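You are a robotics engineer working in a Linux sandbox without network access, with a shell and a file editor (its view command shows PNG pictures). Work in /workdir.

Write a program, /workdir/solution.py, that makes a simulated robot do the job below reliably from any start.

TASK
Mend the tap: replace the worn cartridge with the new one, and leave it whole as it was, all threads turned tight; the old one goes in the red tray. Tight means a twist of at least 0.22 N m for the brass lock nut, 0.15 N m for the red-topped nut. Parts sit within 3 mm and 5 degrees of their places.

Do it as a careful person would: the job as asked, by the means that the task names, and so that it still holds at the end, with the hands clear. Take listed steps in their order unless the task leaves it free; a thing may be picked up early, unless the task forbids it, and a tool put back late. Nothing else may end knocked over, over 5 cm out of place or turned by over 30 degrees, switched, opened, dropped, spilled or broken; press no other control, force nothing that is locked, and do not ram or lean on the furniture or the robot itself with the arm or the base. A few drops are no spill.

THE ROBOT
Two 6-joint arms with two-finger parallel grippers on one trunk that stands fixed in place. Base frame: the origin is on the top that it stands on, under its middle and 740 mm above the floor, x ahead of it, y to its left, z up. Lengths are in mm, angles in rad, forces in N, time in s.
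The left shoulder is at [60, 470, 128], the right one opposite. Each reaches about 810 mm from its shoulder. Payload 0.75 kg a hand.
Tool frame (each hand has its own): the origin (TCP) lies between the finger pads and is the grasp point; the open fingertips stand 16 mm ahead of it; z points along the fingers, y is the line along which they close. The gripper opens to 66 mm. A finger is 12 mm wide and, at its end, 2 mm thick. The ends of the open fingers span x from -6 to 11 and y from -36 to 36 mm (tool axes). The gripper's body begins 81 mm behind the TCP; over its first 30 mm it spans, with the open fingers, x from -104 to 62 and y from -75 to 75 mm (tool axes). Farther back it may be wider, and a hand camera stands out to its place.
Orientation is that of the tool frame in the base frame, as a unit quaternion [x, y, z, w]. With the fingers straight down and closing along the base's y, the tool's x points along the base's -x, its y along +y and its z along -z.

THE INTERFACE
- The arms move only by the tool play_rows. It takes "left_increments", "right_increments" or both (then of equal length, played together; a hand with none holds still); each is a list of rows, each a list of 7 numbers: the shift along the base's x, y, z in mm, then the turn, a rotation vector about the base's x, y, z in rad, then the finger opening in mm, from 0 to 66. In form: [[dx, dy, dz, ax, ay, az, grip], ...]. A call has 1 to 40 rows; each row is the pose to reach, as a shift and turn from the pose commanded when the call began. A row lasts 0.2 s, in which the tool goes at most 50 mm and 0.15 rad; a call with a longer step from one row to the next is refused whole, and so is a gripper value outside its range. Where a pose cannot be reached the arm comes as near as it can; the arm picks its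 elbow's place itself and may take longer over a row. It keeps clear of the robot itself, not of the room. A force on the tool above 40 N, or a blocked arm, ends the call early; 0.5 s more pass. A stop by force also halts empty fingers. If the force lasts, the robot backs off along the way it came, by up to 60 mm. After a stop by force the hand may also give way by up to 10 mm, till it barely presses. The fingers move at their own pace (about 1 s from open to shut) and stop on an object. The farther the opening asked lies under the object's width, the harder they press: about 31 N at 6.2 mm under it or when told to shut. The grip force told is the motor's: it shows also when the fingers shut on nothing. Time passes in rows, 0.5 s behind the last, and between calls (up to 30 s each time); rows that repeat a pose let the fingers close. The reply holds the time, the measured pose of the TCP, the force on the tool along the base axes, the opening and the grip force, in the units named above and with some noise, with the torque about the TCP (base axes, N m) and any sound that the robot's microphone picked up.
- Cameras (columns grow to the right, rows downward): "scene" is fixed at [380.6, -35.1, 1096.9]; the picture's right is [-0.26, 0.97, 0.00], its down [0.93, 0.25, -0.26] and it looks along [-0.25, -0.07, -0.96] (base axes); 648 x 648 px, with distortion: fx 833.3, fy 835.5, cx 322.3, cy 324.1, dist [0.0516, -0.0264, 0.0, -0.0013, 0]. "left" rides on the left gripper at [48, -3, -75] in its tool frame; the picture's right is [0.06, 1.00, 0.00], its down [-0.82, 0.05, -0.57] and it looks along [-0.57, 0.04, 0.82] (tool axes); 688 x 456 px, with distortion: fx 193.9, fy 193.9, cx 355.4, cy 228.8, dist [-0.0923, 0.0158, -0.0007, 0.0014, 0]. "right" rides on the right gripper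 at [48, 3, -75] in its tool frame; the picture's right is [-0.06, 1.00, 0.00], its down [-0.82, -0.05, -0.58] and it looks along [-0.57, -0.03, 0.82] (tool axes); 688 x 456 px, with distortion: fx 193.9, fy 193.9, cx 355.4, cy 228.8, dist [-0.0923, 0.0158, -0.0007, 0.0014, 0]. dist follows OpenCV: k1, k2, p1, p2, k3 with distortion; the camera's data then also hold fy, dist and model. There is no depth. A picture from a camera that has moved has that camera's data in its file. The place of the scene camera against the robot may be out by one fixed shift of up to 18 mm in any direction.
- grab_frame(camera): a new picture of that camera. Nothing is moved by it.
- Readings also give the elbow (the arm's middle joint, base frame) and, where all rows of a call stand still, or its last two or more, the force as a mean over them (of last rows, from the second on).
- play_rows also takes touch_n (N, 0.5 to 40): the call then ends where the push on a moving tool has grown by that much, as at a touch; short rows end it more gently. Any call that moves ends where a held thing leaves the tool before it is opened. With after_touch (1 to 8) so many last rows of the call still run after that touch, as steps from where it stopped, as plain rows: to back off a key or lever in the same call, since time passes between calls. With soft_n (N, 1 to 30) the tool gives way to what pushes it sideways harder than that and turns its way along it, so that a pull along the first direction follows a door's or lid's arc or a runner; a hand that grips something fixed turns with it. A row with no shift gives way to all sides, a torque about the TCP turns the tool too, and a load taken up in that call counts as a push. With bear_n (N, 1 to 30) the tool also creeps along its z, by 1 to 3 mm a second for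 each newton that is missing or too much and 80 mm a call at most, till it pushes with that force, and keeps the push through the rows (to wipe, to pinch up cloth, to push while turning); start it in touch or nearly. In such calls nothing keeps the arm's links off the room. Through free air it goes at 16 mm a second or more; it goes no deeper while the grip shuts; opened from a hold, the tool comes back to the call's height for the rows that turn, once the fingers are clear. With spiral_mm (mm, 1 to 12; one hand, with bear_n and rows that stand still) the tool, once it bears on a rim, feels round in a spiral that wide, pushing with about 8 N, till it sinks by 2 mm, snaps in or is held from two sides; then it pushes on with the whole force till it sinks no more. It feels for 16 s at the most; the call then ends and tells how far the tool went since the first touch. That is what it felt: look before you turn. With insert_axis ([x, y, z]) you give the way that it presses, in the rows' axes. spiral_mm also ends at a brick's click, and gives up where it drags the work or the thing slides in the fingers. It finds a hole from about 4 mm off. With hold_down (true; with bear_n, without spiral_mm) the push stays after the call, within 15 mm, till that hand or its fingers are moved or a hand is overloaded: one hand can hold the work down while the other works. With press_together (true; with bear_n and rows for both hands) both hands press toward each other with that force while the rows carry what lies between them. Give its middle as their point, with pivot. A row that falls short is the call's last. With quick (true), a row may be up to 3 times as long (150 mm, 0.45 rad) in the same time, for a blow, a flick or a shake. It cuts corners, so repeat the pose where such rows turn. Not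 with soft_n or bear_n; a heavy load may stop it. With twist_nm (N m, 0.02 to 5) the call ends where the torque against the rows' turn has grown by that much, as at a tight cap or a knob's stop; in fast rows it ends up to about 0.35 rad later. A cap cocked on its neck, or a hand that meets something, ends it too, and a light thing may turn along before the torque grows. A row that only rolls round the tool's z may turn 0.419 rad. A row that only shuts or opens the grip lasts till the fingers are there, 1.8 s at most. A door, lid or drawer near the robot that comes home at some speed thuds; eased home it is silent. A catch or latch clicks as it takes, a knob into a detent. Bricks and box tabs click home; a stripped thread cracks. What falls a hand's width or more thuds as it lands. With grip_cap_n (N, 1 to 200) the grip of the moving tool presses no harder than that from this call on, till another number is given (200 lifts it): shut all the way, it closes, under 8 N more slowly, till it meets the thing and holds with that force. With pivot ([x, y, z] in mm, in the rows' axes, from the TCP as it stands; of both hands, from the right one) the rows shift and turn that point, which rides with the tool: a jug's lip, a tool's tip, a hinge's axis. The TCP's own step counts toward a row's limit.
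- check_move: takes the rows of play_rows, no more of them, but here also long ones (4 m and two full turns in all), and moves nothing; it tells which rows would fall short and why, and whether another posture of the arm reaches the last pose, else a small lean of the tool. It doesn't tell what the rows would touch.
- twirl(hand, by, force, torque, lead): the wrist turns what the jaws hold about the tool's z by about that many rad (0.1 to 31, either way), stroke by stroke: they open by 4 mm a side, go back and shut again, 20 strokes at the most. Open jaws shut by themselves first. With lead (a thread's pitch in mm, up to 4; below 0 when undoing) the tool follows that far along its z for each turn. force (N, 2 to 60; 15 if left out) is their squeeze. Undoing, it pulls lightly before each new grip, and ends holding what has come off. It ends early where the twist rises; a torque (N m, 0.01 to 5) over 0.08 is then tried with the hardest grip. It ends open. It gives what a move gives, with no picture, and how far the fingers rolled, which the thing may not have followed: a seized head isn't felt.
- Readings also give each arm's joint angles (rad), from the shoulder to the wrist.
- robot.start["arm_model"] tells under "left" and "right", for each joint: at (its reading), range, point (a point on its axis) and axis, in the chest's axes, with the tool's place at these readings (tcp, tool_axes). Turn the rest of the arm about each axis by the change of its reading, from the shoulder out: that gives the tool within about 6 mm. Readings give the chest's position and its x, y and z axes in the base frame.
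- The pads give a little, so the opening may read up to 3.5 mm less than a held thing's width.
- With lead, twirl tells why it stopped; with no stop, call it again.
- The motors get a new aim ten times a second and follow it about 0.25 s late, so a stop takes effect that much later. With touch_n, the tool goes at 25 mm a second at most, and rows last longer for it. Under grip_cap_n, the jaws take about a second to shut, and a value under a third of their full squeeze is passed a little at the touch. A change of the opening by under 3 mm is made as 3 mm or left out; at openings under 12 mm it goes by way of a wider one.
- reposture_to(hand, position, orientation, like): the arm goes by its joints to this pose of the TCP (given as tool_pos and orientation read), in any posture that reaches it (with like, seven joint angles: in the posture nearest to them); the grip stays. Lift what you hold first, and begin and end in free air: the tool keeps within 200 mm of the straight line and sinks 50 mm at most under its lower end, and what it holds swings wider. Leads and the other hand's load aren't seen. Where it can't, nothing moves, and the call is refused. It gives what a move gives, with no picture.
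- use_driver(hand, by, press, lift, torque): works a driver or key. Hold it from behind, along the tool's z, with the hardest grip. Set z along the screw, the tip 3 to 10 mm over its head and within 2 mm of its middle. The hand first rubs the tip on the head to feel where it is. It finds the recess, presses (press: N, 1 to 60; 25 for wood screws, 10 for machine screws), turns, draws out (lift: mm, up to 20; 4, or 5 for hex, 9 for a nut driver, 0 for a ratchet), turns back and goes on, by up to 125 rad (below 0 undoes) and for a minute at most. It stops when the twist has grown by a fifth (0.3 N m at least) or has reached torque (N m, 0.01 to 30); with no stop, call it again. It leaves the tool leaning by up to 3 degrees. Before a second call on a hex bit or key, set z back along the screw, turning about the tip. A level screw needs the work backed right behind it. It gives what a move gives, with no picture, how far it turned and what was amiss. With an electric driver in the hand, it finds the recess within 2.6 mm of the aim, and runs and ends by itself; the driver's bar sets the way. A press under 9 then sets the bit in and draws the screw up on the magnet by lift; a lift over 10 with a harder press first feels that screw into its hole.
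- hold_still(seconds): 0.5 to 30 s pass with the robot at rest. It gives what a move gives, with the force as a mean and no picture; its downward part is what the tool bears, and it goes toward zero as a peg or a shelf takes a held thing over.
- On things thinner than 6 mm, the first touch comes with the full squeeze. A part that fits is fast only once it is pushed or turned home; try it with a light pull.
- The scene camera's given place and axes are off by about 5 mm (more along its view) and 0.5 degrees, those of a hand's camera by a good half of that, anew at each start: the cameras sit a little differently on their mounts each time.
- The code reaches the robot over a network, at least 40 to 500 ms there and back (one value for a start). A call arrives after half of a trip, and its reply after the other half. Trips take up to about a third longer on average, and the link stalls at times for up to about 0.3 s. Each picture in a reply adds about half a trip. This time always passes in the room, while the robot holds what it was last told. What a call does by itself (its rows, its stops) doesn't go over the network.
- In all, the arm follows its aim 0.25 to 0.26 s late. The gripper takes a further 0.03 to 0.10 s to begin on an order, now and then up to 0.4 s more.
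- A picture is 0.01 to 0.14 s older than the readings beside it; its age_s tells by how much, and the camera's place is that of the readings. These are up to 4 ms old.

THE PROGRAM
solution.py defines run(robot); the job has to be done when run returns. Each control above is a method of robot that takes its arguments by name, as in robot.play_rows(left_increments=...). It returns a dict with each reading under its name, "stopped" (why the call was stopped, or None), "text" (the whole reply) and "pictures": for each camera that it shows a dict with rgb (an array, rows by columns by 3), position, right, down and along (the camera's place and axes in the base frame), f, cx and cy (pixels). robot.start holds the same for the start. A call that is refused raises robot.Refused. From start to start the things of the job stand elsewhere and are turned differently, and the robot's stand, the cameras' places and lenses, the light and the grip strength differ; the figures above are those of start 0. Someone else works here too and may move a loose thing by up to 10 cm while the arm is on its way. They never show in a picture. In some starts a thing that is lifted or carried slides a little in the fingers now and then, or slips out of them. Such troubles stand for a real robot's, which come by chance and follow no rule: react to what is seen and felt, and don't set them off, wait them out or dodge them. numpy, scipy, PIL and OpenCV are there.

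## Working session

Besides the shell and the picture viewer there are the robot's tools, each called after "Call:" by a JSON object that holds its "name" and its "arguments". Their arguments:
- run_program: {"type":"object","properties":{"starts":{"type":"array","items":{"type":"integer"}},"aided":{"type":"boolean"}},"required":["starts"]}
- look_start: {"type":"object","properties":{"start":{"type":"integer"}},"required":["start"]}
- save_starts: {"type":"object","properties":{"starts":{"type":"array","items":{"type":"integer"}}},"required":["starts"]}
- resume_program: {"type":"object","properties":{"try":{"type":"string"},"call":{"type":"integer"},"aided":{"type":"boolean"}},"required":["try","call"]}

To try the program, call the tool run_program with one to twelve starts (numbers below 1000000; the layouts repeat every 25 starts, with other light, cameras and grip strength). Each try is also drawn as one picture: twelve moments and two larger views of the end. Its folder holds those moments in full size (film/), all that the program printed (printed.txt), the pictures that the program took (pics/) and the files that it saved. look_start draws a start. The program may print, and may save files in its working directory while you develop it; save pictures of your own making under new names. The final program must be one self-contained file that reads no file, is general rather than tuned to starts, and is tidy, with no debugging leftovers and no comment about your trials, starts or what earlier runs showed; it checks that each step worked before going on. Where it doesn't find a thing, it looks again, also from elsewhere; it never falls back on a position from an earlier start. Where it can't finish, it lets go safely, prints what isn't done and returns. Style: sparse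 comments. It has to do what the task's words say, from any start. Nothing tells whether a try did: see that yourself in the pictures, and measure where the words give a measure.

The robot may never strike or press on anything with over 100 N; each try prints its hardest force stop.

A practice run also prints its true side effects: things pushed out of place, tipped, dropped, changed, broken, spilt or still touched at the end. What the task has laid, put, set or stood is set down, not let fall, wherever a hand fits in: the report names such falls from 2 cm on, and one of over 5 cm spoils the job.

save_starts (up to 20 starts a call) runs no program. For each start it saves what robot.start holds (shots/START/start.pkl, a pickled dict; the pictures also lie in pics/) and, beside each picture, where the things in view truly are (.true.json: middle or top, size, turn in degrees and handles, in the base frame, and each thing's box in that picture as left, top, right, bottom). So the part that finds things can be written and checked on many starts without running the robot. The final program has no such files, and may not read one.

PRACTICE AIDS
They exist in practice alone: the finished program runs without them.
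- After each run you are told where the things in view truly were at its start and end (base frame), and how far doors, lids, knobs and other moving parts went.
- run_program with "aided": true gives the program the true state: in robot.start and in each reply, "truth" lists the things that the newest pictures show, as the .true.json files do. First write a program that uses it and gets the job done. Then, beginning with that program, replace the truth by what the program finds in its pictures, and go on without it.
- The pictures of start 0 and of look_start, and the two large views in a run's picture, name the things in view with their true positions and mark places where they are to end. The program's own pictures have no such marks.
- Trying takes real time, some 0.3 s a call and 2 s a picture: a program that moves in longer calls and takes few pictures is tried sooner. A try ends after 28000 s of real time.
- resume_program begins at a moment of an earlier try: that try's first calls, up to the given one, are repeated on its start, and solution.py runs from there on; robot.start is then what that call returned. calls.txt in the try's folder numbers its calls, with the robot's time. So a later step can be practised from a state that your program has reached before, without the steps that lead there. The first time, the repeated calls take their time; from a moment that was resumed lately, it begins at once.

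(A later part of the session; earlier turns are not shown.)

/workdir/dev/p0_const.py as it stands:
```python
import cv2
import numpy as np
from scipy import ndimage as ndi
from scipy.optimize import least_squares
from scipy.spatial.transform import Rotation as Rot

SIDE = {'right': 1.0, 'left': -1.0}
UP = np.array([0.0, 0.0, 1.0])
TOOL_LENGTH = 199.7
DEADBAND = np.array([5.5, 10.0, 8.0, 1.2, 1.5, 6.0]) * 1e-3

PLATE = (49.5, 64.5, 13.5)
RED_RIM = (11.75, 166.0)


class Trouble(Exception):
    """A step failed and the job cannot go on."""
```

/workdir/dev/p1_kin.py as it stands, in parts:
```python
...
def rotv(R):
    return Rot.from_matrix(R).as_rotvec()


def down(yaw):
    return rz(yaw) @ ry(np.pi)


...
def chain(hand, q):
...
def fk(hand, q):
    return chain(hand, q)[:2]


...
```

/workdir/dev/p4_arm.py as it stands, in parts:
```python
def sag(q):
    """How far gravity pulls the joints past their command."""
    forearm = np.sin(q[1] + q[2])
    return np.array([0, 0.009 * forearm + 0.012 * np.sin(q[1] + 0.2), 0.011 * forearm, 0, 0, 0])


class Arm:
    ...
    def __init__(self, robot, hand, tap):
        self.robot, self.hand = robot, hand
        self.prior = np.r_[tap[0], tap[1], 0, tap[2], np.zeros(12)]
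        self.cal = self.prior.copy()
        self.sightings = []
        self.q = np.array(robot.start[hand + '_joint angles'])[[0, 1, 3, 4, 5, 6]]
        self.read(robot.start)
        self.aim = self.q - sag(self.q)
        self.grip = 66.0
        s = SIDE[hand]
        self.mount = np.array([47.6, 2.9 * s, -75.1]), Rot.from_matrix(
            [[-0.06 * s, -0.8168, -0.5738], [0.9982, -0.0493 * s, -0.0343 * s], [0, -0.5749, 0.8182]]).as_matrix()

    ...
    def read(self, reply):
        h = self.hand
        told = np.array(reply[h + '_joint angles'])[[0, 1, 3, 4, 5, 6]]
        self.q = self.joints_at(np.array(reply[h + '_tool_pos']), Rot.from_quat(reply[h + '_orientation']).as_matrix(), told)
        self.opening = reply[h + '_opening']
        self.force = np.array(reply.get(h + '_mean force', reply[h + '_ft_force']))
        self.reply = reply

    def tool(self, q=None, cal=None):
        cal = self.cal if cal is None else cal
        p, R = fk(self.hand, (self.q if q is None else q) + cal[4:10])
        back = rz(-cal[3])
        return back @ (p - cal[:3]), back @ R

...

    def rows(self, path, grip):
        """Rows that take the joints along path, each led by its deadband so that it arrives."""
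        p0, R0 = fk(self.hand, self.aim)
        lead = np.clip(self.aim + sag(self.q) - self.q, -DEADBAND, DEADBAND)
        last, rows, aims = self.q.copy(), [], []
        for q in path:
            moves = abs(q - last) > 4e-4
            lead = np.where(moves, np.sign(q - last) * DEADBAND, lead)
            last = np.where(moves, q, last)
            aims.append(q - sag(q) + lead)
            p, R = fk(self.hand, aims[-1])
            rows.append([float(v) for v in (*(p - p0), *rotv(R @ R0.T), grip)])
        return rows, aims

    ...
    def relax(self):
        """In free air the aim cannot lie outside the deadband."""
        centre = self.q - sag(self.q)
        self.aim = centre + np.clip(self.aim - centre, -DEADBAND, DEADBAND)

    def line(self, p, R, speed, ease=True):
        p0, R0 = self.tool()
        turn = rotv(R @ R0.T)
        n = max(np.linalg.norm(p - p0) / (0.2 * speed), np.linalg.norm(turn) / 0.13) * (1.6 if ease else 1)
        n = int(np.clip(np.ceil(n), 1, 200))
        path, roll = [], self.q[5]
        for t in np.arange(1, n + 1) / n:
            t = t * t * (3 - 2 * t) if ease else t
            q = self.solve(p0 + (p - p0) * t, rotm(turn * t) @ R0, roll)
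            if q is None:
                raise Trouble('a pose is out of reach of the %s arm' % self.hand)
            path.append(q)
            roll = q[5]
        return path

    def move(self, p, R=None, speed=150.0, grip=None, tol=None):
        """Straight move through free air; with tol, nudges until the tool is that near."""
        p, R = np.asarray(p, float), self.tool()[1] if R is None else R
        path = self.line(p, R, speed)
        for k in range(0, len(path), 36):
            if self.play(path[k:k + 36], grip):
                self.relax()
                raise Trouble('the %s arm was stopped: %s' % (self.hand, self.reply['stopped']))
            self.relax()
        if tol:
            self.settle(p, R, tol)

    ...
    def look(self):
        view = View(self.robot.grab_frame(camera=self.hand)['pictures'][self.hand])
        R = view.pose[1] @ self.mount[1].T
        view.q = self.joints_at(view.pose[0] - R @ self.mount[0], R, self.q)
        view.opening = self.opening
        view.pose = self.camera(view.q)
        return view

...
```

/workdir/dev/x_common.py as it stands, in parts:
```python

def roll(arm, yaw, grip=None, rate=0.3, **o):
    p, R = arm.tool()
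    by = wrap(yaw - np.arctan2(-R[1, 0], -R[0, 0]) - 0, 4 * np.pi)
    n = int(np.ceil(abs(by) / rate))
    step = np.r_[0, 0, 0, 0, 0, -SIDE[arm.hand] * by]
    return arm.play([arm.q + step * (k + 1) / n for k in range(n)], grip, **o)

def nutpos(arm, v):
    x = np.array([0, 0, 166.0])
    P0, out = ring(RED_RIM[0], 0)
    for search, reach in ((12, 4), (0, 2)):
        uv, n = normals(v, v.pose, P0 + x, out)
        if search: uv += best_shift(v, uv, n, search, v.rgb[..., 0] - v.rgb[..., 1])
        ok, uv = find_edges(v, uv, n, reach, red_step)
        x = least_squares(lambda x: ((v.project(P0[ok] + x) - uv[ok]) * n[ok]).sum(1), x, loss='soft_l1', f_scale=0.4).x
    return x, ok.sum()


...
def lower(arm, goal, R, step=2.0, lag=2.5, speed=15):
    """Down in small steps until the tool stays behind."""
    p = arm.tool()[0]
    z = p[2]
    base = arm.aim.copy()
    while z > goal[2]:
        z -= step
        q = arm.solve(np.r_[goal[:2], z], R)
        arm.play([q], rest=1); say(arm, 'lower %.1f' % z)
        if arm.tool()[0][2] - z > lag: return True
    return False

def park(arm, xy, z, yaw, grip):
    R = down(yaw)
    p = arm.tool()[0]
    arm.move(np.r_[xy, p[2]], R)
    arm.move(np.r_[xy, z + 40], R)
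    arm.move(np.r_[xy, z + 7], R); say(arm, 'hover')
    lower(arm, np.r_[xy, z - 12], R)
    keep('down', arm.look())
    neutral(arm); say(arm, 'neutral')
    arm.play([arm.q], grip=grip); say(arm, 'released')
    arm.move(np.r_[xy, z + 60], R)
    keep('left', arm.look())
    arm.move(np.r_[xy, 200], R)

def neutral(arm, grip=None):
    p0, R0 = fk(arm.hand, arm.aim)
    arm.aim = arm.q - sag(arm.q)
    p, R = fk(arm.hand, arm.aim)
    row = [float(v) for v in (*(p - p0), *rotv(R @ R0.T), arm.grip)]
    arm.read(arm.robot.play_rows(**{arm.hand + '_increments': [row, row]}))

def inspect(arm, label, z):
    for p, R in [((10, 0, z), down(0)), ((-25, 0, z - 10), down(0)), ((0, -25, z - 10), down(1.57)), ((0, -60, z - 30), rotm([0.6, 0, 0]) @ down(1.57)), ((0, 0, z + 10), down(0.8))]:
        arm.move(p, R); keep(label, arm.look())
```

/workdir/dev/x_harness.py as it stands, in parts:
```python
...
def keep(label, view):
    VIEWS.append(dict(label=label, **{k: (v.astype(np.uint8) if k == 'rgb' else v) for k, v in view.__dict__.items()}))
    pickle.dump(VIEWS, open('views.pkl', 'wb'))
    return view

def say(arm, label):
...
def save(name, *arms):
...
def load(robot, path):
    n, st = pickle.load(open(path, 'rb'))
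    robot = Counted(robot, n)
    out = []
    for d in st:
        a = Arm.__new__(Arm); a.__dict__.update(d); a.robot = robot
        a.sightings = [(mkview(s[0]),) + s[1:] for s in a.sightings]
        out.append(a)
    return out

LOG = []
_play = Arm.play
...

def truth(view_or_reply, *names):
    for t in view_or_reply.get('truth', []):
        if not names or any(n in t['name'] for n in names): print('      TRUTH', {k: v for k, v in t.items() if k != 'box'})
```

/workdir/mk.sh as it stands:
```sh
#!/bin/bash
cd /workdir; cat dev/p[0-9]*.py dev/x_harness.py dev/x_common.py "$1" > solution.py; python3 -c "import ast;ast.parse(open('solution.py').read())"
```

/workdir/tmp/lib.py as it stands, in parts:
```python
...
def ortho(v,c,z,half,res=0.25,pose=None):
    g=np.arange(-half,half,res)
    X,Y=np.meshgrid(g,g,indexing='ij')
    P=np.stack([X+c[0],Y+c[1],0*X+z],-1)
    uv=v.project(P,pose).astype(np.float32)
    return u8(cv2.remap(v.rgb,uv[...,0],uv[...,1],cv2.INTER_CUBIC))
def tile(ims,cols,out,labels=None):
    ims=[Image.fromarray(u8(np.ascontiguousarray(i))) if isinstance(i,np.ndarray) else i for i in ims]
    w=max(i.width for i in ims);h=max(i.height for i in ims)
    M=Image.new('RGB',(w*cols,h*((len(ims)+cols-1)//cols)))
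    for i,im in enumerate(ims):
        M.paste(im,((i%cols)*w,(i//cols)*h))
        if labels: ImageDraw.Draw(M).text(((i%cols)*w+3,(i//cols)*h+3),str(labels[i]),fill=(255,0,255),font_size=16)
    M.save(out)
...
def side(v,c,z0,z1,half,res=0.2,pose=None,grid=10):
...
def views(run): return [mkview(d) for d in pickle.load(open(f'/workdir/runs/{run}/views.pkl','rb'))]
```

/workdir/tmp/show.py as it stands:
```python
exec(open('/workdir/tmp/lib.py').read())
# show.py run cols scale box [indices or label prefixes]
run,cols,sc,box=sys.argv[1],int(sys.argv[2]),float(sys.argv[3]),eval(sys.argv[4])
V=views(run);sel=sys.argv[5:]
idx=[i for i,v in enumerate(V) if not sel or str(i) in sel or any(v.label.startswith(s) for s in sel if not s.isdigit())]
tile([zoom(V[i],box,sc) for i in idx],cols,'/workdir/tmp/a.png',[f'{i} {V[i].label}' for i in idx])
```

```bash
cd /workdir; python3 - <<'EOF'
s=open('dev/p0_const.py').read()
s=s.replace("DEADBAND = np.array([5.5, 10.0, 8.0, 1.2, 1.5, 6.0]) * 1e-3\n","STIFFNESS = np.array([70.0, 160.0, 165.0, 80.0, 75.0, 21.0])\nLAG = np.array([[-0.39, -1.85, -1.55, -0.09, -0.12, -0.13], [0.39, 1.1, 1.2, 0.09, 0.12, 0.13]]) / STIFFNESS\n")
open('dev/p0_const.py','w').write(s)
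s=open('dev/p4_arm.py').read()
i=s.index("    def rows(self, path, grip):"); j=s.index("    def line(self")
s=s[:i]+'''    def felt_aim(self):
        """The joints' command as the motors' effort shows it."""
        _, _, axes, points = chain(self.hand, self.q)
        effort = np.r_[np.cross(axes[:3], points[3] - points[:3]) @ self.force / 1000, axes[3:] @ self.torque]
        return self.q - sag(self.q) - effort / STIFFNESS

    def led(self, path):
        """Commands for a path of joint angles, each ahead by the lag that friction will cause."""
        lead = np.clip(self.aim + sag(self.q) - self.q, *LAG)
        last, aims = self.q.copy(), []
        for q in path:
            moves = abs(q - last) > 4e-4
            lead = np.where(moves, np.where(q > last, LAG[1], LAG[0]), lead)
            last = np.where(moves, q, last)
            aims.append(q - sag(q) + lead)
        return aims

    def send(self, aims, grip=None, rest=2, free=False, **options):
        self.grip = self.grip if grip is None else grip
        p0, R0 = fk(self.hand, self.aim)
        poses = [fk(self.hand, aim) for aim in aims + aims[-1:] * rest]
        rows = [[float(v) for v in (*(p - p0), *rotv(R @ R0.T), self.grip)] for p, R in poses]
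        self.read(self.robot.play_rows(**{self.hand + '_increments': rows}, **options))
        trust = 1.0 if self.reply['stopped'] else 0.5 * free
        self.aim = aims[-1] + trust * (self.felt_aim() - aims[-1])
        return self.reply['stopped']

    def play(self, path, grip=None, rest=2, **options):
        return self.send(self.led(path), grip, rest, **options)

    def slack(self, grip=None):
        """Takes the load off the joints where they stand."""
        self.send([self.q - sag(self.q) + LAG.mean(0)], rest=1)
        if grip is not None:
            self.fingers(grip)

    def fingers(self, grip):
        self.send([self.aim], grip)

    def yaw(self):
        R = self.tool()[1]
        return np.arctan2(-R[1, 0], -R[0, 0])

    def roll(self, by, step=0.38, **options):
        """Turns the hand about its axis, anticlockwise as seen from above."""
        by *= -SIDE[self.hand]
        n = int(np.ceil(abs(by) / step))
        start = np.r_[self.aim[:5], self.q[5] + LAG[int(by > 0), 5]]
        return self.send([start + np.r_[0, 0, 0, 0, 0, by * (k + 1) / n] for k in range(n)], **options)

'''+s[j:]
s=s.replace('''            if self.play(path[k:k + 36], grip):
                self.relax()
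                raise Trouble('the %s arm was stopped: %s' % (self.hand, self.reply['stopped']))
            self.relax()
''','''            if self.play(path[k:k + 36], grip, free=True):
                raise Trouble('the %s arm was stopped: %s' % (self.hand, self.reply['stopped']))
''').replace('''rest=1)
            self.relax()
''','''rest=2, free=True)
''').replace("""        self.reply = reply
""","""        self.torque = np.array(reply[h + '_ft_torque'])
        self.reply = reply
""").replace("self.aim = self.q - sag(self.q)\n        self.grip","self.aim = self.felt_aim()\n        self.grip")
open('dev/p4_arm.py','w').write(s)
s=open('dev/x_harness.py').read()
i=s.index("LOG = []"); j=s.index("def truth(")
s=s[:i]+s[j:]
s=s.replace("        out.append(a)\n","        a.read(robot.start); a.aim = a.felt_aim()\n        out.append(a)\n")
open('dev/x_harness.py','w').write(s)
s=open('dev/x_common.py').read()
i=s.index("def roll("); j=s.index("def nutpos")
s=s[:i]+s[j:]
i=s.index("def neutral("); j=s.index("def inspect")
s=s[:i]+s[j:]
s=s.replace("neutral(arm); say(arm, 'neutral')\n    arm.play([arm.q], grip=grip)","arm.slack(grip)").replace("arm.play([q], rest=1); say(arm, 'lower %.1f' % z)","arm.play([q], rest=1)").replace("> lag: return True","> lag: say(arm, 'landed'); return True")
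open('dev/x_common.py','w').write(s)
EOF
grep -n "mean force" -r runs/012_start0/calls.txt | head -2
cat > dev/e7.py <<'EOF'

def run(robot):
    arm, = load(robot, '/workdir/runs/012_start0/s1.pkl')
    print([k for k in arm.reply if 'force' in k])
    total = 0
    for k in range(16):
        by = 1.5 - arm.yaw(); total += by
        arm.roll(by)
        p, R = arm.tool()
        arm.play(arm.line(p + 4 * UP, R, 20)); say(arm, 'pulled %.1f' % total)
        if arm.tool()[0][2] > p[2] + 2.5:
            keep('free', arm.look()); break
        arm.slack(60)
        arm.roll(-2.4, free=True)
        arm.move((0, 0, 110), down(-0.9), tol=1.5)
        arm.fingers(0)
    save('s0', arm)
    p, R = arm.tool()
    for dz in (8, 20, 45, 100):
        arm.move(np.r_[0, 0, p[2] + dz], R, 30); say(arm, 'pull %d' % dz)
    keep('lifted', arm.look()); truth(arm.reply, 'lock')
    save('s1', arm)
EOF
./mk.sh dev/e7.py
```

```text
(no output)
```

Call:
{"name": "resume_program", "arguments": {"try": "012_start0", "call": 286, "aided": true}}

```text
start 0: the program ran to its end; ended at 545 s after 87 calls; force stops 0; side effects: tap nut is still touched; picture: runs/015_start0/film.png
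truly, at the start (base frame, mm): new cartridge middle [116.0, -299.0, 44.0], turned 72.0 degrees; cross handle middle [115.0, -50.0, 138.0], turned 90.0 degrees; gold dome cover middle [115.0, -50.0, 99.0], turned 90.0 degrees; red-topped nut top [-135.0, -50.0, 0.0], turned 90.0 degrees; scrap tray top [112.0, 124.0, 4.0], turned 96.0 degrees
truly, at the end (base frame, mm): new cartridge middle [116.0, -299.0, 44.0], turned 72.0 degrees; cross handle middle [238.0, -244.0, 14.0], turned 90.0 degrees; brass lock nut middle [116.0, -51.0, 204.0], turned -120.0 degrees; gold dome cover middle [238.0, -334.0, 20.0], turned 90.0 degrees; red-topped nut top [-135.0, -50.0, 0.0], turned 90.0 degrees; worn cartridge middle [115.0, -50.0, 120.0], turned 90.0 degrees; scrap tray top [112.0, 124.0, 4.0], turned 96.0 degrees; red tray middle [112.0, 124.0, 15.0], turned 96.0 degrees; tap leaflet middle [-222.0, -188.0, 133.0], turned 94.0 degrees
0.71   0.95 110.48] tilt=[ 0.2  -0.08] yaw=85.6 open=46.1 gf=30.7 F=[ -0.16   0.33 -12.19] M=[0.16, -0.06, 0.0] dev=[ -1. -15. -18.   1.  14.  -5.] 
#317 t=451.1 pulled 11.1    p=[  0.73   0.05 110.77] tilt=[0.13 0.17] yaw=85.6 open=46.4 gf=30.1 F=[ -0.47  -5.9  -12.89] M=[0.13, -0.08, -0.04] dev=[  1. -15. -18.   2.  12.  -6.] 
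#324 t=463.2 pulled 13.5    p=[  1.22   1.07 110.9 ] tilt=[0.05 0.26] yaw=85.7 open=46.7 gf=30.9 F=[ -0.43  -1.77 -12.56] M=[0.25, 0.03, -0.14] dev=[  1. -15. -18.   1.  14.  -6.] 
#331 t=474.9 pulled 15.9    p=[  0.67   0.08 109.39] tilt=[-0.01  0.66] yaw=85.5 open=45.8 gf=30.5 F=[ 1.63  5.08 -8.99] M=[-0.1, 0.18, -0.04] dev=[  5. -15. -19.   1.  14.  -5.] 
#338 t=486.9 pulled 18.3    p=[  0.91   0.75 110.97] tilt=[0.2  0.08] yaw=85.4 open=47.0 gf=31.4 F=[ 1.66  4.18 -8.67] M=[-0.06, 0.21, -0.05] dev=[  3. -15. -18.   1.  14.  -6.] 
#345 t=499.0 pulled 20.7    p=[  1.12   1.36 111.49] tilt=[0.14 0.5 ] yaw=86.1 open=45.5 gf=30.7 F=[-0.74 -1.29 -5.97] M=[0.08, -0.02, -0.07] dev=[ -4. -13. -14.   1.  10.  -3.] 
#352 t=510.5 pulled 23.1    p=[  0.99   1.02 112.26] tilt=[ 0.36 -0.08] yaw=86.1 open=47.0 gf=30.8 F=[-0.59 -0.55 -5.06] M=[0.07, -0.07, 0.02] dev=[  1. -13. -14.   1.   9.  -3.] 
#360 t=523.0 pulled 25.5    p=[  0.94   1.34 111.27] tilt=[0.23 0.73] yaw=85.7 open=45.8 gf=30.4 F=[ 0.83 -0.7  -5.69] M=[0.13, 0.02, -0.06] dev=[  4. -15. -14.   1.   9.  -6.] 
#367 t=534.2 pulled 27.9    p=[  0.71   0.5  113.74] tilt=[0.37 0.24] yaw=85.8 open=46.7 gf=30.9 F=[ 0.55  3.43 -4.  ] M=[-0.04, 0.0, -0.1] dev=[  2.  -8. -15.   2.   8.  -6.] 
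SAVED s0 at call 368
#369 t=535.9 pull 8         p=[ -1.91  -0.76 120.2 ] tilt=[0.44 0.31] yaw=85.9 open=46.7 gf=30.8 F=[ 0.85 -1.37 -6.37] M=[0.09, -0.03, 0.13] dev=[  3. -12. -15.   2.   5.   4.] 
#370 t=537.7 pull 20        p=[ -0.61  -0.52 130.7 ] tilt=[ 0.4  -0.17] yaw=85.9 open=46.7 gf=30.6 F=[-1.23 -0.43 -6.23] M=[0.11, 0.02, -0.14] dev=[ -7. -16. -12.   1.   2.  -7.] 
#371 t=540.3 pull 45        p=[ -0.67   0.41 155.36] tilt=[ 0.53 -0.01] yaw=86.0 open=46.7 gf=30.7 F=[-0.25  0.28 -5.5 ] M=[0.07, 0.0, 0.08] dev=[ -5. -16. -11.   2.   4.  -1.] 
#372 t=544.5 pull 100       p=[  0.36  -0.42 213.47] tilt=[ 0.17 -0.31] yaw=85.7 open=46.7 gf=31.0 F=[-0.92 -1.28 -6.02] M=[0.09, -0.11, -0.01] dev=[ -4. -15.  -7.  -0.  -4.  -0.] 
      TRUTH {'name': 'brass lock nut', 'centre': [116.0, -51.0, 204.0], 'size': [48.0, 48.0, 29.0], 'yaw': -120.0, 'tilt': 1, 'foot_top_z': [189.0, 219.0]}
SAVED s1 at call 373
```

```bash
cd /workdir; cat > dev/e9.py <<'EOF'

def run(robot):
    arm, = load(robot, '/workdir/runs/015_start0/s1.pkl')
    park(arm, (50, -170), 24.5, 0, 62)
    arm.move((0, 0, 200), down(0), grip=66)
    inspect(arm, 'cart', 185)
    arm.move((0, 0, 170), down(0), tol=1, grip=45)
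    arm.move((0, 0, 135), down(0), tol=0.8, speed=60); say(arm, 'above cart')
    keep('above', arm.look())
    save('s0', arm)
    arm.move((0, 0, 115), down(0), speed=30); say(arm, 'at cart')
    arm.fingers(0); say(arm, 'closed')
    keep('closed', arm.look())
    p, R = arm.tool()
    for dz in (4, 8, 14, 20, 30, 45, 70):
        arm.play(arm.line(np.r_[0, 0, p[2] + dz], R, 30)); say(arm, 'pull %d' % dz)
    keep('lifted', arm.look())
    arm.move((30, 0, 200), down(0)); keep('lifted', arm.look())
    save('s1', arm)
EOF
./mk.sh dev/e9.py
```

```text
(no output)
```

Call:
{"name": "resume_program", "arguments": {"try": "015_start0", "call": 373, "aided": true}}

```text
start 0: the program ran to its end; ended at 607 s after 43 calls; force stops 0; side effects: tap worn is still touched; picture: runs/016_start0/film.png
truly, at the start (base frame, mm): new cartridge middle [116.0, -299.0, 44.0], turned 72.0 degrees; cross handle middle [115.0, -50.0, 138.0], turned 90.0 degrees; gold dome cover middle [115.0, -50.0, 99.0], turned 90.0 degrees; red-topped nut top [-135.0, -50.0, 0.0], turned 90.0 degrees; scrap tray top [112.0, 124.0, 4.0], turned 96.0 degrees
truly, at the end (base frame, mm): new cartridge middle [116.0, -299.0, 44.0], turned 72.0 degrees; cross handle middle [238.0, -244.0, 14.0], turned 90.0 degrees; brass lock nut middle [158.0, -222.0, 15.0], turned 155.0 degrees; gold dome cover middle [238.0, -334.0, 20.0], turned 90.0 degrees; red-topped nut top [-135.0, -50.0, 0.0], turned 90.0 degrees; worn cartridge middle [147.0, -51.0, 204.0], turned 90.0 degrees; scrap tray top [112.0, 124.0, 4.0], turned 96.0 degrees; red tray middle [112.0, 124.0, 15.0], turned 96.0 degrees; tap leaflet middle [-222.0, -188.0, 133.0], turned 94.0 degrees
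#376 t=553.4 hover          p=[  48.9  -171.86   31.14] tilt=[-0.04 -0.11] yaw=-0.1 open=46.7 gf=30.3 F=[1.24 1.6  2.73] M=[-0.09, -0.04, -0.1] dev=[ 3.  7.  3.  0. -1. -7.] 
#382 t=559.3 landed         p=[  49.87 -170.09   22.43] tilt=[-0.11 -0.12] yaw=-0.0 open=47.0 gf=31.2 F=[-2.8 -6.  22.3] M=[-0.35, 0.12, -0.02] dev=[ -5.  15.  13.  -3. -18.   7.] 
#385 t=561.8 released       p=[  49.97 -170.01   22.32] tilt=[ 0.01 -0.12] yaw=0.1 open=61.8 gf=0.2 F=[-0.3  -3.81  1.05] M=[0.09, 0.07, 0.11] dev=[-1. -3. -1.  3.  1. -1.] 
#402 t=589.9 above cart     p=[ -0.16   0.26 136.03] tilt=[0.17 0.04] yaw=-0.1 open=44.7 gf=0.0 F=[ -0.78 -10.07  -2.25] M=[-0.07, -0.04, -0.15] dev=[ 3.  7. -8.  2. -2. -9.] 
SAVED s0 at call 403
#404 t=592.2 at cart        p=[ -0.41   0.69 115.19] tilt=[-0.02  0.16] yaw=0.2 open=44.7 gf=0.1 F=[-0.44  2.81  3.43] M=[-0.13, -0.07, -0.05] dev=[-5.  6.  8.  1. -1. -3.] 
#405 t=593.7 closed         p=[ -0.51   0.6  115.  ] tilt=[-0.13  0.17] yaw=0.5 open=30.7 gf=31.1 F=[-0.98  0.49  4.16] M=[-0.01, -0.06, -0.1] dev=[-5.  6.  7. -1. -0.  3.] 
#407 t=595.2 pull 4         p=[ -0.13   0.28 117.7 ] tilt=[-0.14  0.06] yaw=0.5 open=30.7 gf=30.9 F=[-0.59 -0.75 -5.89] M=[0.13, 0.04, -0.1] dev=[ -6. -15.  -9.  -1.   3.  -6.] 
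#408 t=596.6 pull 8         p=[ -0.06   0.35 120.89] tilt=[-0.14  0.06] yaw=0.5 open=30.7 gf=31.2 F=[-0.76 -0.8  -6.1 ] M=[0.11, 0.01, -0.12] dev=[ -6. -16. -11.  -1.   5.  -6.] 
#409 t=598.2 pull 14        p=[ -0.21   0.17 127.78] tilt=[-0.16  0.06] yaw=0.5 open=30.7 gf=31.2 F=[-0.68 -0.48 -5.87] M=[0.12, 0.01, 0.07] dev=[ -6. -14. -10.  -1.   3.   7.] 
#410 t=599.6 pull 20        p=[ -0.04  -0.28 133.07] tilt=[-0.16 -0.05] yaw=0.6 open=30.7 gf=31.3 F=[-0.82 -0.54 -5.87] M=[0.12, 0.03, 0.03] dev=[ -6. -15. -12.  -1.   3.   8.] 
#411 t=601.4 pull 30        p=[ -0.11  -0.09 143.56] tilt=[-0.18 -0.05] yaw=0.5 open=30.7 gf=30.5 F=[-0.7  -0.58 -6.04] M=[0.09, 0.0, 0.04] dev=[ -6. -15. -10.  -2.   1.   7.] 
#412 t=603.3 pull 45        p=[  0.11   0.35 158.93] tilt=[-0.08  0.18] yaw=0.5 open=30.7 gf=30.3 F=[ 0.22  0.59 -5.02] M=[0.09, 0.01, 0.12] dev=[ -6. -13. -11.  -0.   5.   7.] 
#413 t=605.7 pull 70        p=[ -0.47  -1.   181.71] tilt=[-0.22 -0.05] yaw=0.5 open=30.7 gf=30.9 F=[-0.32 -0.34 -6.12] M=[0.11, -0.01, 0.1] dev=[ -6. -12. -20.   0.   9.   8.] 
SAVED s1 at call 416
```

```bash
cd /workdir; python3 tmp/show.py 016_start0 4 1.9 260,50,460,260
```

```text
(no output)
```

View /workdir/tmp/a.png

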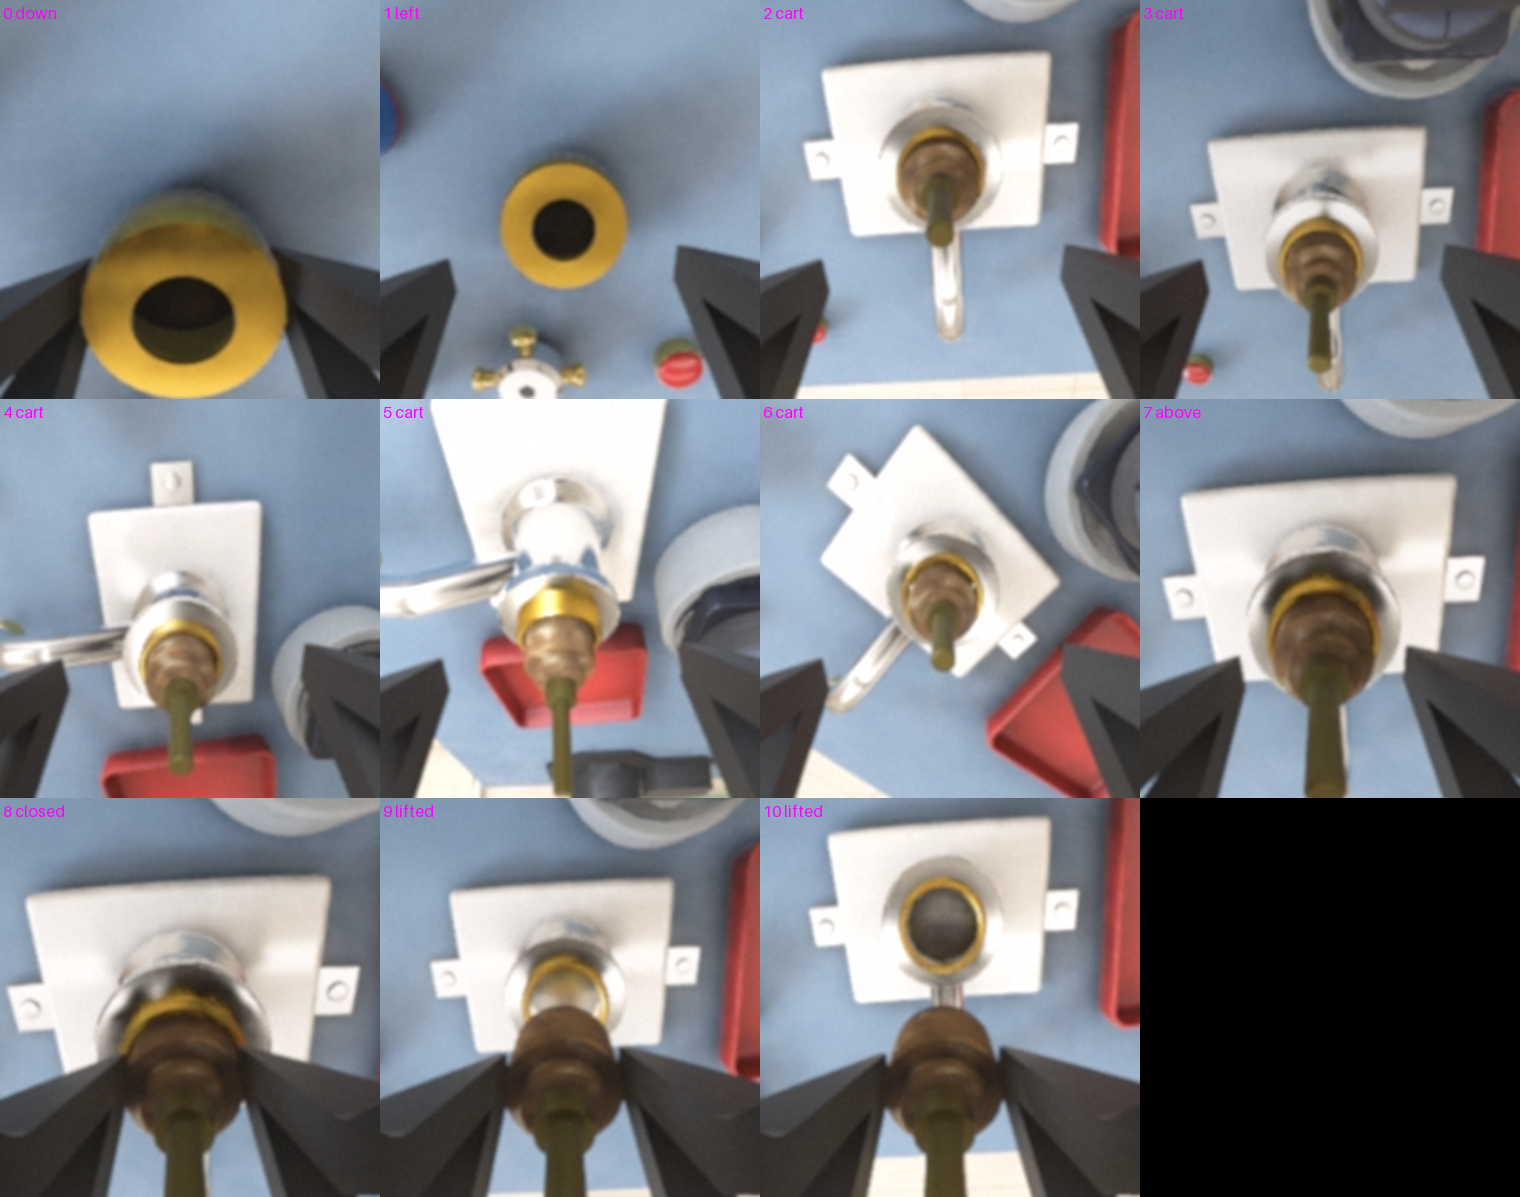

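```bash
cd /workdir; cat > tmp/an10.py <<'EOF'
exec(open('tmp/lib.py').read())
V=views('016_start0')
ims=[side(V[5],(0,0),60,170,40,0.2), side(V[3],(0,0),60,170,40,0.2), Image.fromarray(ortho(V[10],(0,0),92,40,0.16))]
V=views('012_start0'); ims.append(side(V[5],(0,0),60,170,40,0.2))
tile(ims,4,'tmp/a.png')
EOF
python3 tmp/an10.py
```

```text
(no output)
```

View /workdir/tmp/a.png

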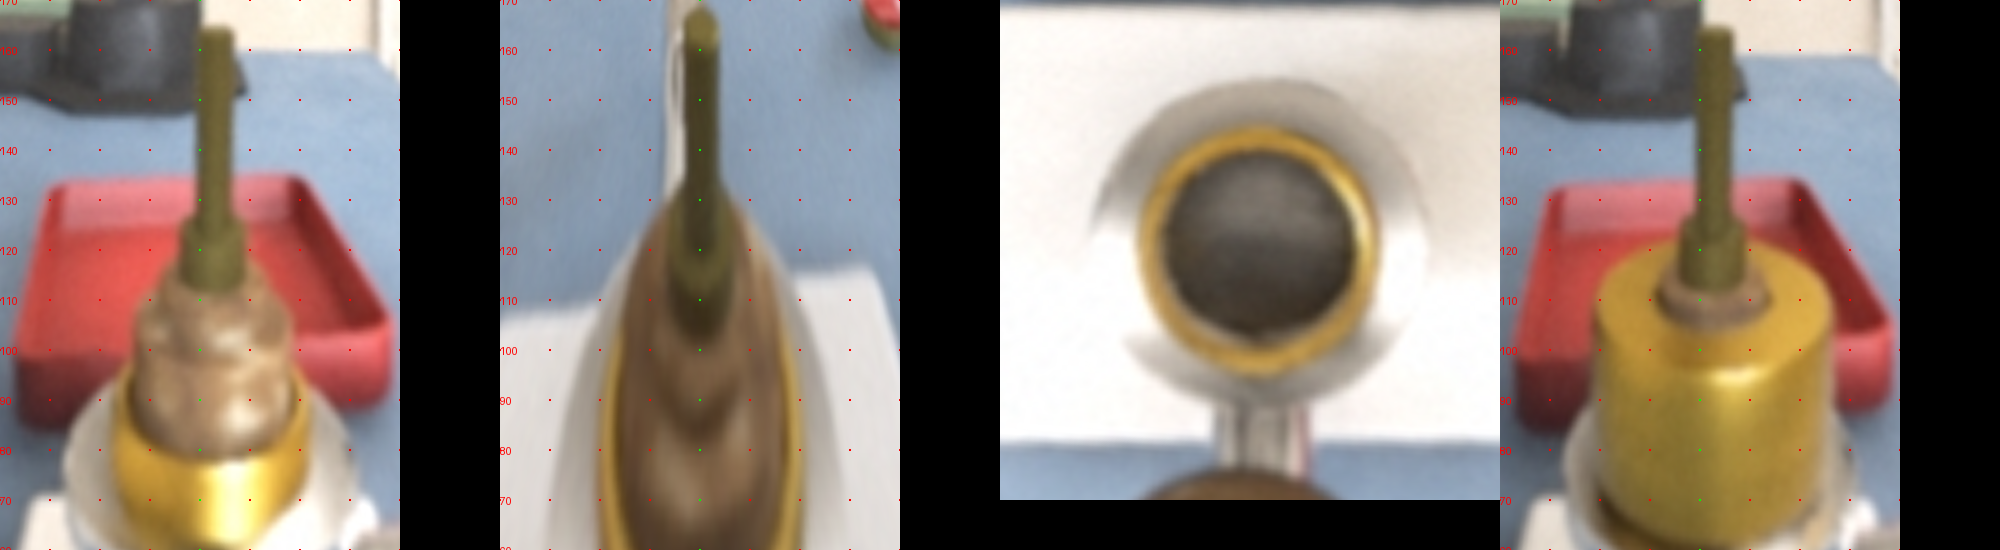

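```bash
cd /workdir; cat >> dev/x_common.py <<'EOF'

def descend(arm, xy, z, R, speed=10, touch=12):
    path = arm.line(np.r_[xy, z], R, speed, ease=False)
    return arm.play(path, rest=2, touch_n=touch)
EOF
cat > dev/e10.py <<'EOF'

def run(robot):
    arm, = load(robot, '/workdir/runs/016_start0/s1.pkl')
    park(arm, (-3, 140), 43, 0, 50)
    R = down(0)
    arm.move((1, -249, 200), R, grip=50)
    arm.move((1, -249, 120), R); keep('new', arm.look())
    arm.move((1, -249, 70), R, tol=1); keep('new', arm.look())
    arm.move((1, -249, 39), R, 40); say(arm, 'at new')
    arm.fingers(0); say(arm, 'closed'); keep('closed', arm.look())
    arm.move((1, -249, 170), R); keep('held', arm.look())
    arm.move((0, 0, 170), R)
    save('s0', arm)
    for off in [(3, 0), (0, -2), (0, 1.2), (0, 0)]:
        arm.move((*off, 150), R, 60)
        arm.move((*off, 136), R, 30, tol=0.7); say(arm, 'hover %s' % (off,))
        descend(arm, off, 112, R); say(arm, 'down')
        keep('down', arm.look()); truth(arm.reply, 'new')
    save('s1', arm)
EOF
./mk.sh dev/e10.py
```

```text
(no output)
```

Call:
{"name": "resume_program", "arguments": {"try": "016_start0", "call": 416, "aided": true}}

```text
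start 0: the program crashed; ended at 607 s after 0 calls; force stops 0; side effects: tap worn is still touched; picture: runs/017_start0/film.png
truly, at the start (base frame, mm): new cartridge middle [116.0, -299.0, 44.0], turned 72.0 degrees; cross handle middle [115.0, -50.0, 138.0], turned 90.0 degrees; gold dome cover middle [115.0, -50.0, 99.0], turned 90.0 degrees; red-topped nut top [-135.0, -50.0, 0.0], turned 90.0 degrees; scrap tray top [112.0, 124.0, 4.0], turned 96.0 degrees
truly, at the end (base frame, mm): new cartridge middle [116.0, -299.0, 44.0], turned 72.0 degrees; cross handle middle [238.0, -244.0, 14.0], turned 90.0 degrees; brass lock nut middle [158.0, -222.0, 15.0], turned 155.0 degrees; gold dome cover middle [238.0, -334.0, 20.0], turned 90.0 degrees; red-topped nut top [-135.0, -50.0, 0.0], turned 90.0 degrees; worn cartridge middle [147.0, -51.0, 204.0], turned 90.0 degrees; scrap tray top [112.0, 124.0, 4.0], turned 96.0 degrees; red tray middle [112.0, 124.0, 15.0], turned 96.0 degrees; tap leaflet middle [-222.0, -188.0, 133.0], turned 94.0 degrees
Traceback (most recent call last):
  File "solution.py", line 516, in run
    park(arm, (-3, 140), 43, 0, 50)
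    ~~~~^^^^^^^^^^^^^^^^^^^^^^^^^^^
  File "solution.py", line 496, in park
    arm.move(np.r_[xy, p[2]], R)
    ~~~~~~~~^^^^^^^^^^^^^^^^^^^^
  File "solution.py", line 344, in move
    path = self.line(p, R, speed)
  File "solution.py", line 336, in line
    raise Trouble('a pose is out of reach of the %s arm' % self.hand)
<run_path>.Trouble: a pose is out of reach of the right arm
```

```bash
cd /workdir; head -c 1500 runs/017_start0/printed.txt | cut -c1-170; python3 tmp/show.py 017_start0 5 1.4 250,60,470,300
```

```text
Traceback (most recent call last):
  File "solution.py", line 516, in run
    park(arm, (-3, 140), 43, 0, 50)
    ~~~~^^^^^^^^^^^^^^^^^^^^^^^^^^^
  File "solution.py", line 496, in park
    arm.move(np.r_[xy, p[2]], R)
    ~~~~~~~~^^^^^^^^^^^^^^^^^^^^
  File "solution.py", line 344, in move
    path = self.line(p, R, speed)
  File "solution.py", line 336, in line
    raise Trouble('a pose is out of reach of the %s arm' % self.hand)
<run_path>.Trouble: a pose is out of reach of the right armTraceback (most recent call last):
  File "/workdir/tmp/show.py", line 4, in <module>
    V=views(run);sel=sys.argv[5:]
  File "<string>", line 54, in views
FileNotFoundError: [Errno 2] No such file or directory: '/workdir/runs/017_start0/views.pkl'
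```

View /workdir/tmp/a.png

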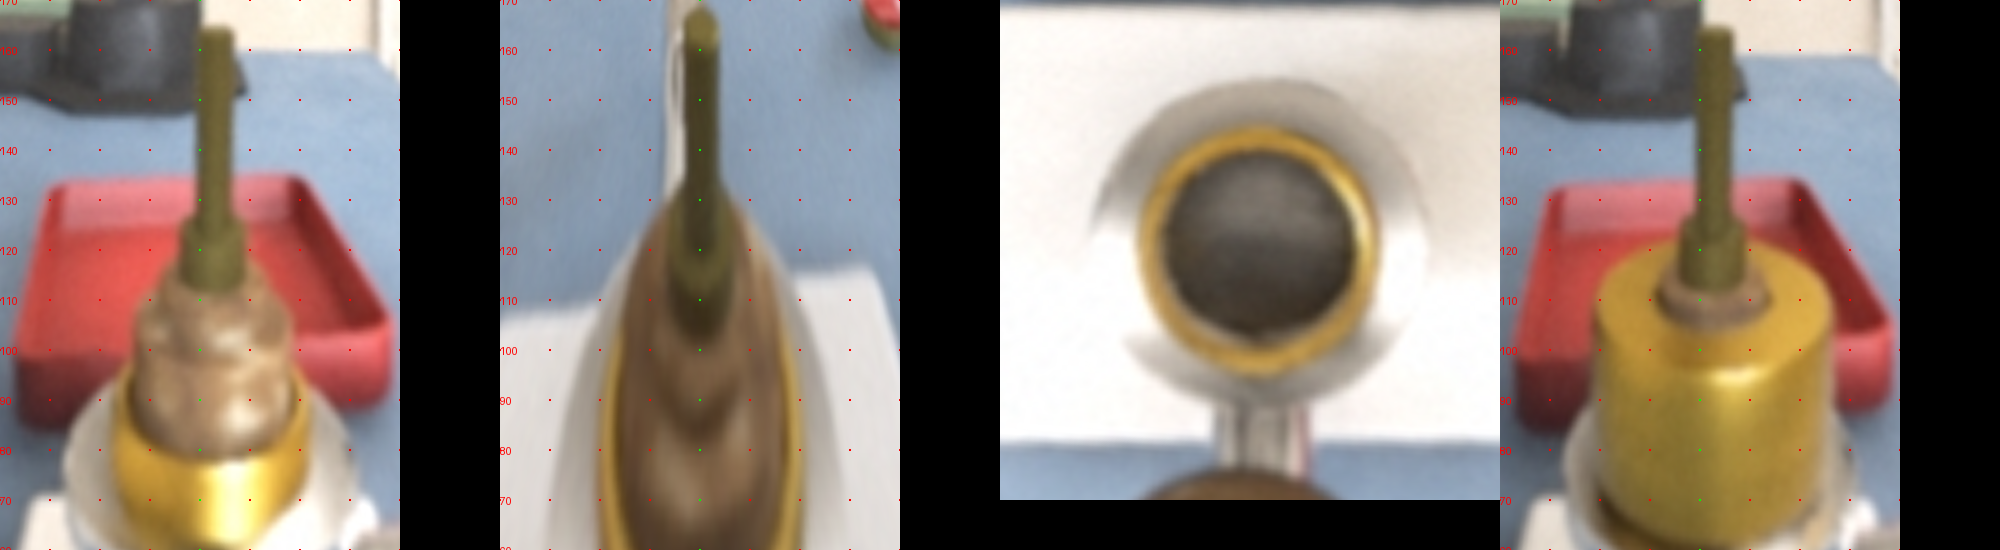

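```bash
cd /workdir; python3 - <<'EOF'
s=open('dev/e10.py').read()
s=s.replace("    park(arm, (-3, 140), 43, 0, 50)\n    R = down(0)\n","""    R = down(0)
    arm.move((0, 80, 150), R); arm.move((-3, 135, 100), R); arm.move((-3, 135, 50), R)
    descend(arm, (-3, 135), 36, R, touch=8); say(arm, 'in tray')
    arm.slack(50); say(arm, 'released')
    arm.move((-3, 135, 115), R); keep('tray', arm.look()); arm.move((0, 70, 170), R)
""")
open('dev/e10.py','w').write(s)
EOF
./mk.sh dev/e10.py
```

```text
(no output)
```

Call:
{"name": "resume_program", "arguments": {"try": "016_start0", "call": 416, "aided": true}}

```text
start 0: the program ran to its end; ended at 683 s after 50 calls; force stops 0; side effects: tap cartridge is still touched; picture: runs/018_start0/film.png
truly, at the start (base frame, mm): new cartridge middle [116.0, -299.0, 44.0], turned 72.0 degrees; cross handle middle [115.0, -50.0, 138.0], turned 90.0 degrees; gold dome cover middle [115.0, -50.0, 99.0], turned 90.0 degrees; red-topped nut top [-135.0, -50.0, 0.0], turned 90.0 degrees; scrap tray top [112.0, 124.0, 4.0], turned 96.0 degrees
truly, at the end (base frame, mm): new cartridge middle [121.0, -50.0, 135.0], turned 73.0 degrees; cross handle middle [238.0, -244.0, 14.0], turned 90.0 degrees; brass lock nut middle [158.0, -222.0, 15.0], turned 155.0 degrees; gold dome cover middle [238.0, -334.0, 20.0], turned 90.0 degrees; red-topped nut top [-135.0, -50.0, 0.0], turned 90.0 degrees; worn cartridge middle [113.0, 84.0, 48.0], turned 90.0 degrees; scrap tray top [112.0, 123.0, 4.0], turned 96.0 degrees; red tray middle [112.0, 123.0, 15.0], turned 96.0 degrees; tap leaflet middle [-222.0, -188.0, 133.0], turned 94.0 degrees
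3.9 hover (0, -2)  p=[  0.47  -1.8  136.02] tilt=[-0.06  0.05] yaw=-0.2 open=29.0 gf=31.1 F=[2.42 9.75 0.45] M=[0.05, 0.08, 0.08] dev=[  7. -12.   6.  -2.  -0.   4.] 
#446 t=656.0 down           p=[  0.62  -2.33 129.33] tilt=[-0.04 -0.06] yaw=-0.1 open=29.0 gf=30.8 F=[ 1.  -0.4 -1.1] M=[0.12, 0.09, -0.14] dev=[ 6. -3. -2. -2.  1. -7.] stopped in row 7 (right hand): the force on the tool changed by as much as was asked; the commanded pose now lies on the row's line, as far along as the tool got
       ["stopped in row 7 (right hand): the force on the tool changed by as much as was asked; the commanded pose now lies on the row's line, as far along as the tool got"]
      TRUTH {'name': 'new cartridge', 'centre': [122.0, -53.0, 135.0], 'size': [32.0, 32.0, 88.0], 'yaw': 72.0, 'tilt': 1, 'foot_top_z': [91.0, 179.0]}
#452 t=663.7 hover (0, 1.2) p=[ -0.08   1.86 135.95] tilt=[0.17 0.16] yaw=0.0 open=29.0 gf=31.1 F=[ 1.56 10.28  0.5 ] M=[-0.06, 0.08, -0.14] dev=[  3. -11.   6.   0.   0.  -7.] 
#453 t=665.8 down           p=[ -0.43   1.42 129.35] tilt=[0.18 0.05] yaw=0.1 open=29.0 gf=31.4 F=[0. 0. 0.] M=[0.15, 0.04, -0.04] dev=[ 0.  0.  0. -1.  2. -2.] stopped in row 7 (right hand): the force on the tool changed by as much as was asked; the commanded pose now lies on the row's line, as far along as the tool got
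       ["stopped in row 7 (right hand): the force on the tool changed by as much as was asked; the commanded pose now lies on the row's line, as far along as the tool got"]
      TRUTH {'name': 'new cartridge', 'centre': [121.0, -49.0, 135.0], 'size': [32.0, 32.0, 88.0], 'yaw': 73.0, 'tilt': 1, 'foot_top_z': [91.0, 179.0]}
#464 t=680.4 hover (0, 0)   p=[ -0.47   0.85 136.95] tilt=[0.06 0.05] yaw=0.2 open=29.0 gf=30.8 F=[ -0.7  -11.17  -3.03] M=[0.11, -0.11, 0.11] dev=[ 3.  3. -7.  1.  0.  7.] 
#465 t=682.6 down           p=[ -0.63   0.84 129.08] tilt=[-0.05 -0.06] yaw=0.2 open=29.0 gf=30.9 F=[-1.4 -3.6 -1.1] M=[0.13, 0.05, 0.03] dev=[-6.  2. -4. -1.  2.  1.] stopped in row 7 (right hand): the force on the tool changed by as much as was asked; the commanded pose now lies on the row's line, as far along as the tool got
       ["stopped in row 7 (right hand): the force on the tool changed by as much as was asked; the commanded pose now lies on the row's line, as far along as the tool got"]
      TRUTH {'name': 'new cartridge', 'centre': [121.0, -50.0, 135.0], 'size': [32.0, 32.0, 88.0], 'yaw': 73.0, 'tilt': 0, 'foot_top_z': [91.0, 179.0]}
SAVED s1 at call 466
```

```bash
cd /workdir; head -c 1500 runs/018_start0/printed.txt | cut -c1-170; python3 tmp/show.py 018_start0 5 1.4 250,60,470,300
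```

```text
#420 t=615.1 in tray        p=[ -4.74 135.9   43.96] tilt=[0.12 0.68] yaw=0.2 open=30.7 gf=31.0 F=[-0.5 -2.6 -0.4] M=[0.08, 0.0, 0.03] dev=[-2.  0. -2. -0.  1.  1.] stopp
       ["stopped in row 8 (right hand): the force on the tool changed by as much as was asked; the commanded pose now lies on the row's line, as far along as the tool got
#422 t=617.6 released       p=[ -5.05 136.41  43.88] tilt=[-0.    0.67] yaw=0.0 open=49.6 gf=0.0 F=[ 0.53  5.73 -0.03] M=[-0.12, -0.11, 0.0] dev=[ 0. -5.  4. -2. -2. -1.]
#431 t=632.4 at new         p=[   1.25 -249.87   37.12] tilt=[-0.18 -0.46] yaw=0.2 open=49.6 gf=0.1 F=[-0.02  1.71  3.84] M=[-0.15, -0.05, -0.02] dev=[-1.  0.  7.  0. -1.
#432 t=634.0 closed         p=[   1.17 -249.96   36.92] tilt=[-0.18 -0.34] yaw=0.2 open=29.0 gf=31.0 F=[-0.19  3.84  5.18] M=[-0.19, -0.14, -0.07] dev=[-1.  2.  5. -0.  2
SAVED s0 at call 436
#439 t=645.3 hover (3, 0)   p=[  2.93  -0.12 135.56] tilt=[-0.05 -0.17] yaw=-0.1 open=29.0 gf=31.0 F=[1.97 9.77 0.45] M=[0.1, 0.05, 0.13] dev=[  5. -12.   7.  -1.   0.   
#440 t=647.6 down           p=[  2.19  -1.39 129.23] tilt=[ 0.07 -0.4 ] yaw=-0.1 open=29.0 gf=31.0 F=[ 0.1 -3.1 -0.8] M=[0.14, 0.04, -0.12] dev=[ 3.  2. -3. -1.  2. -6.] 
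```

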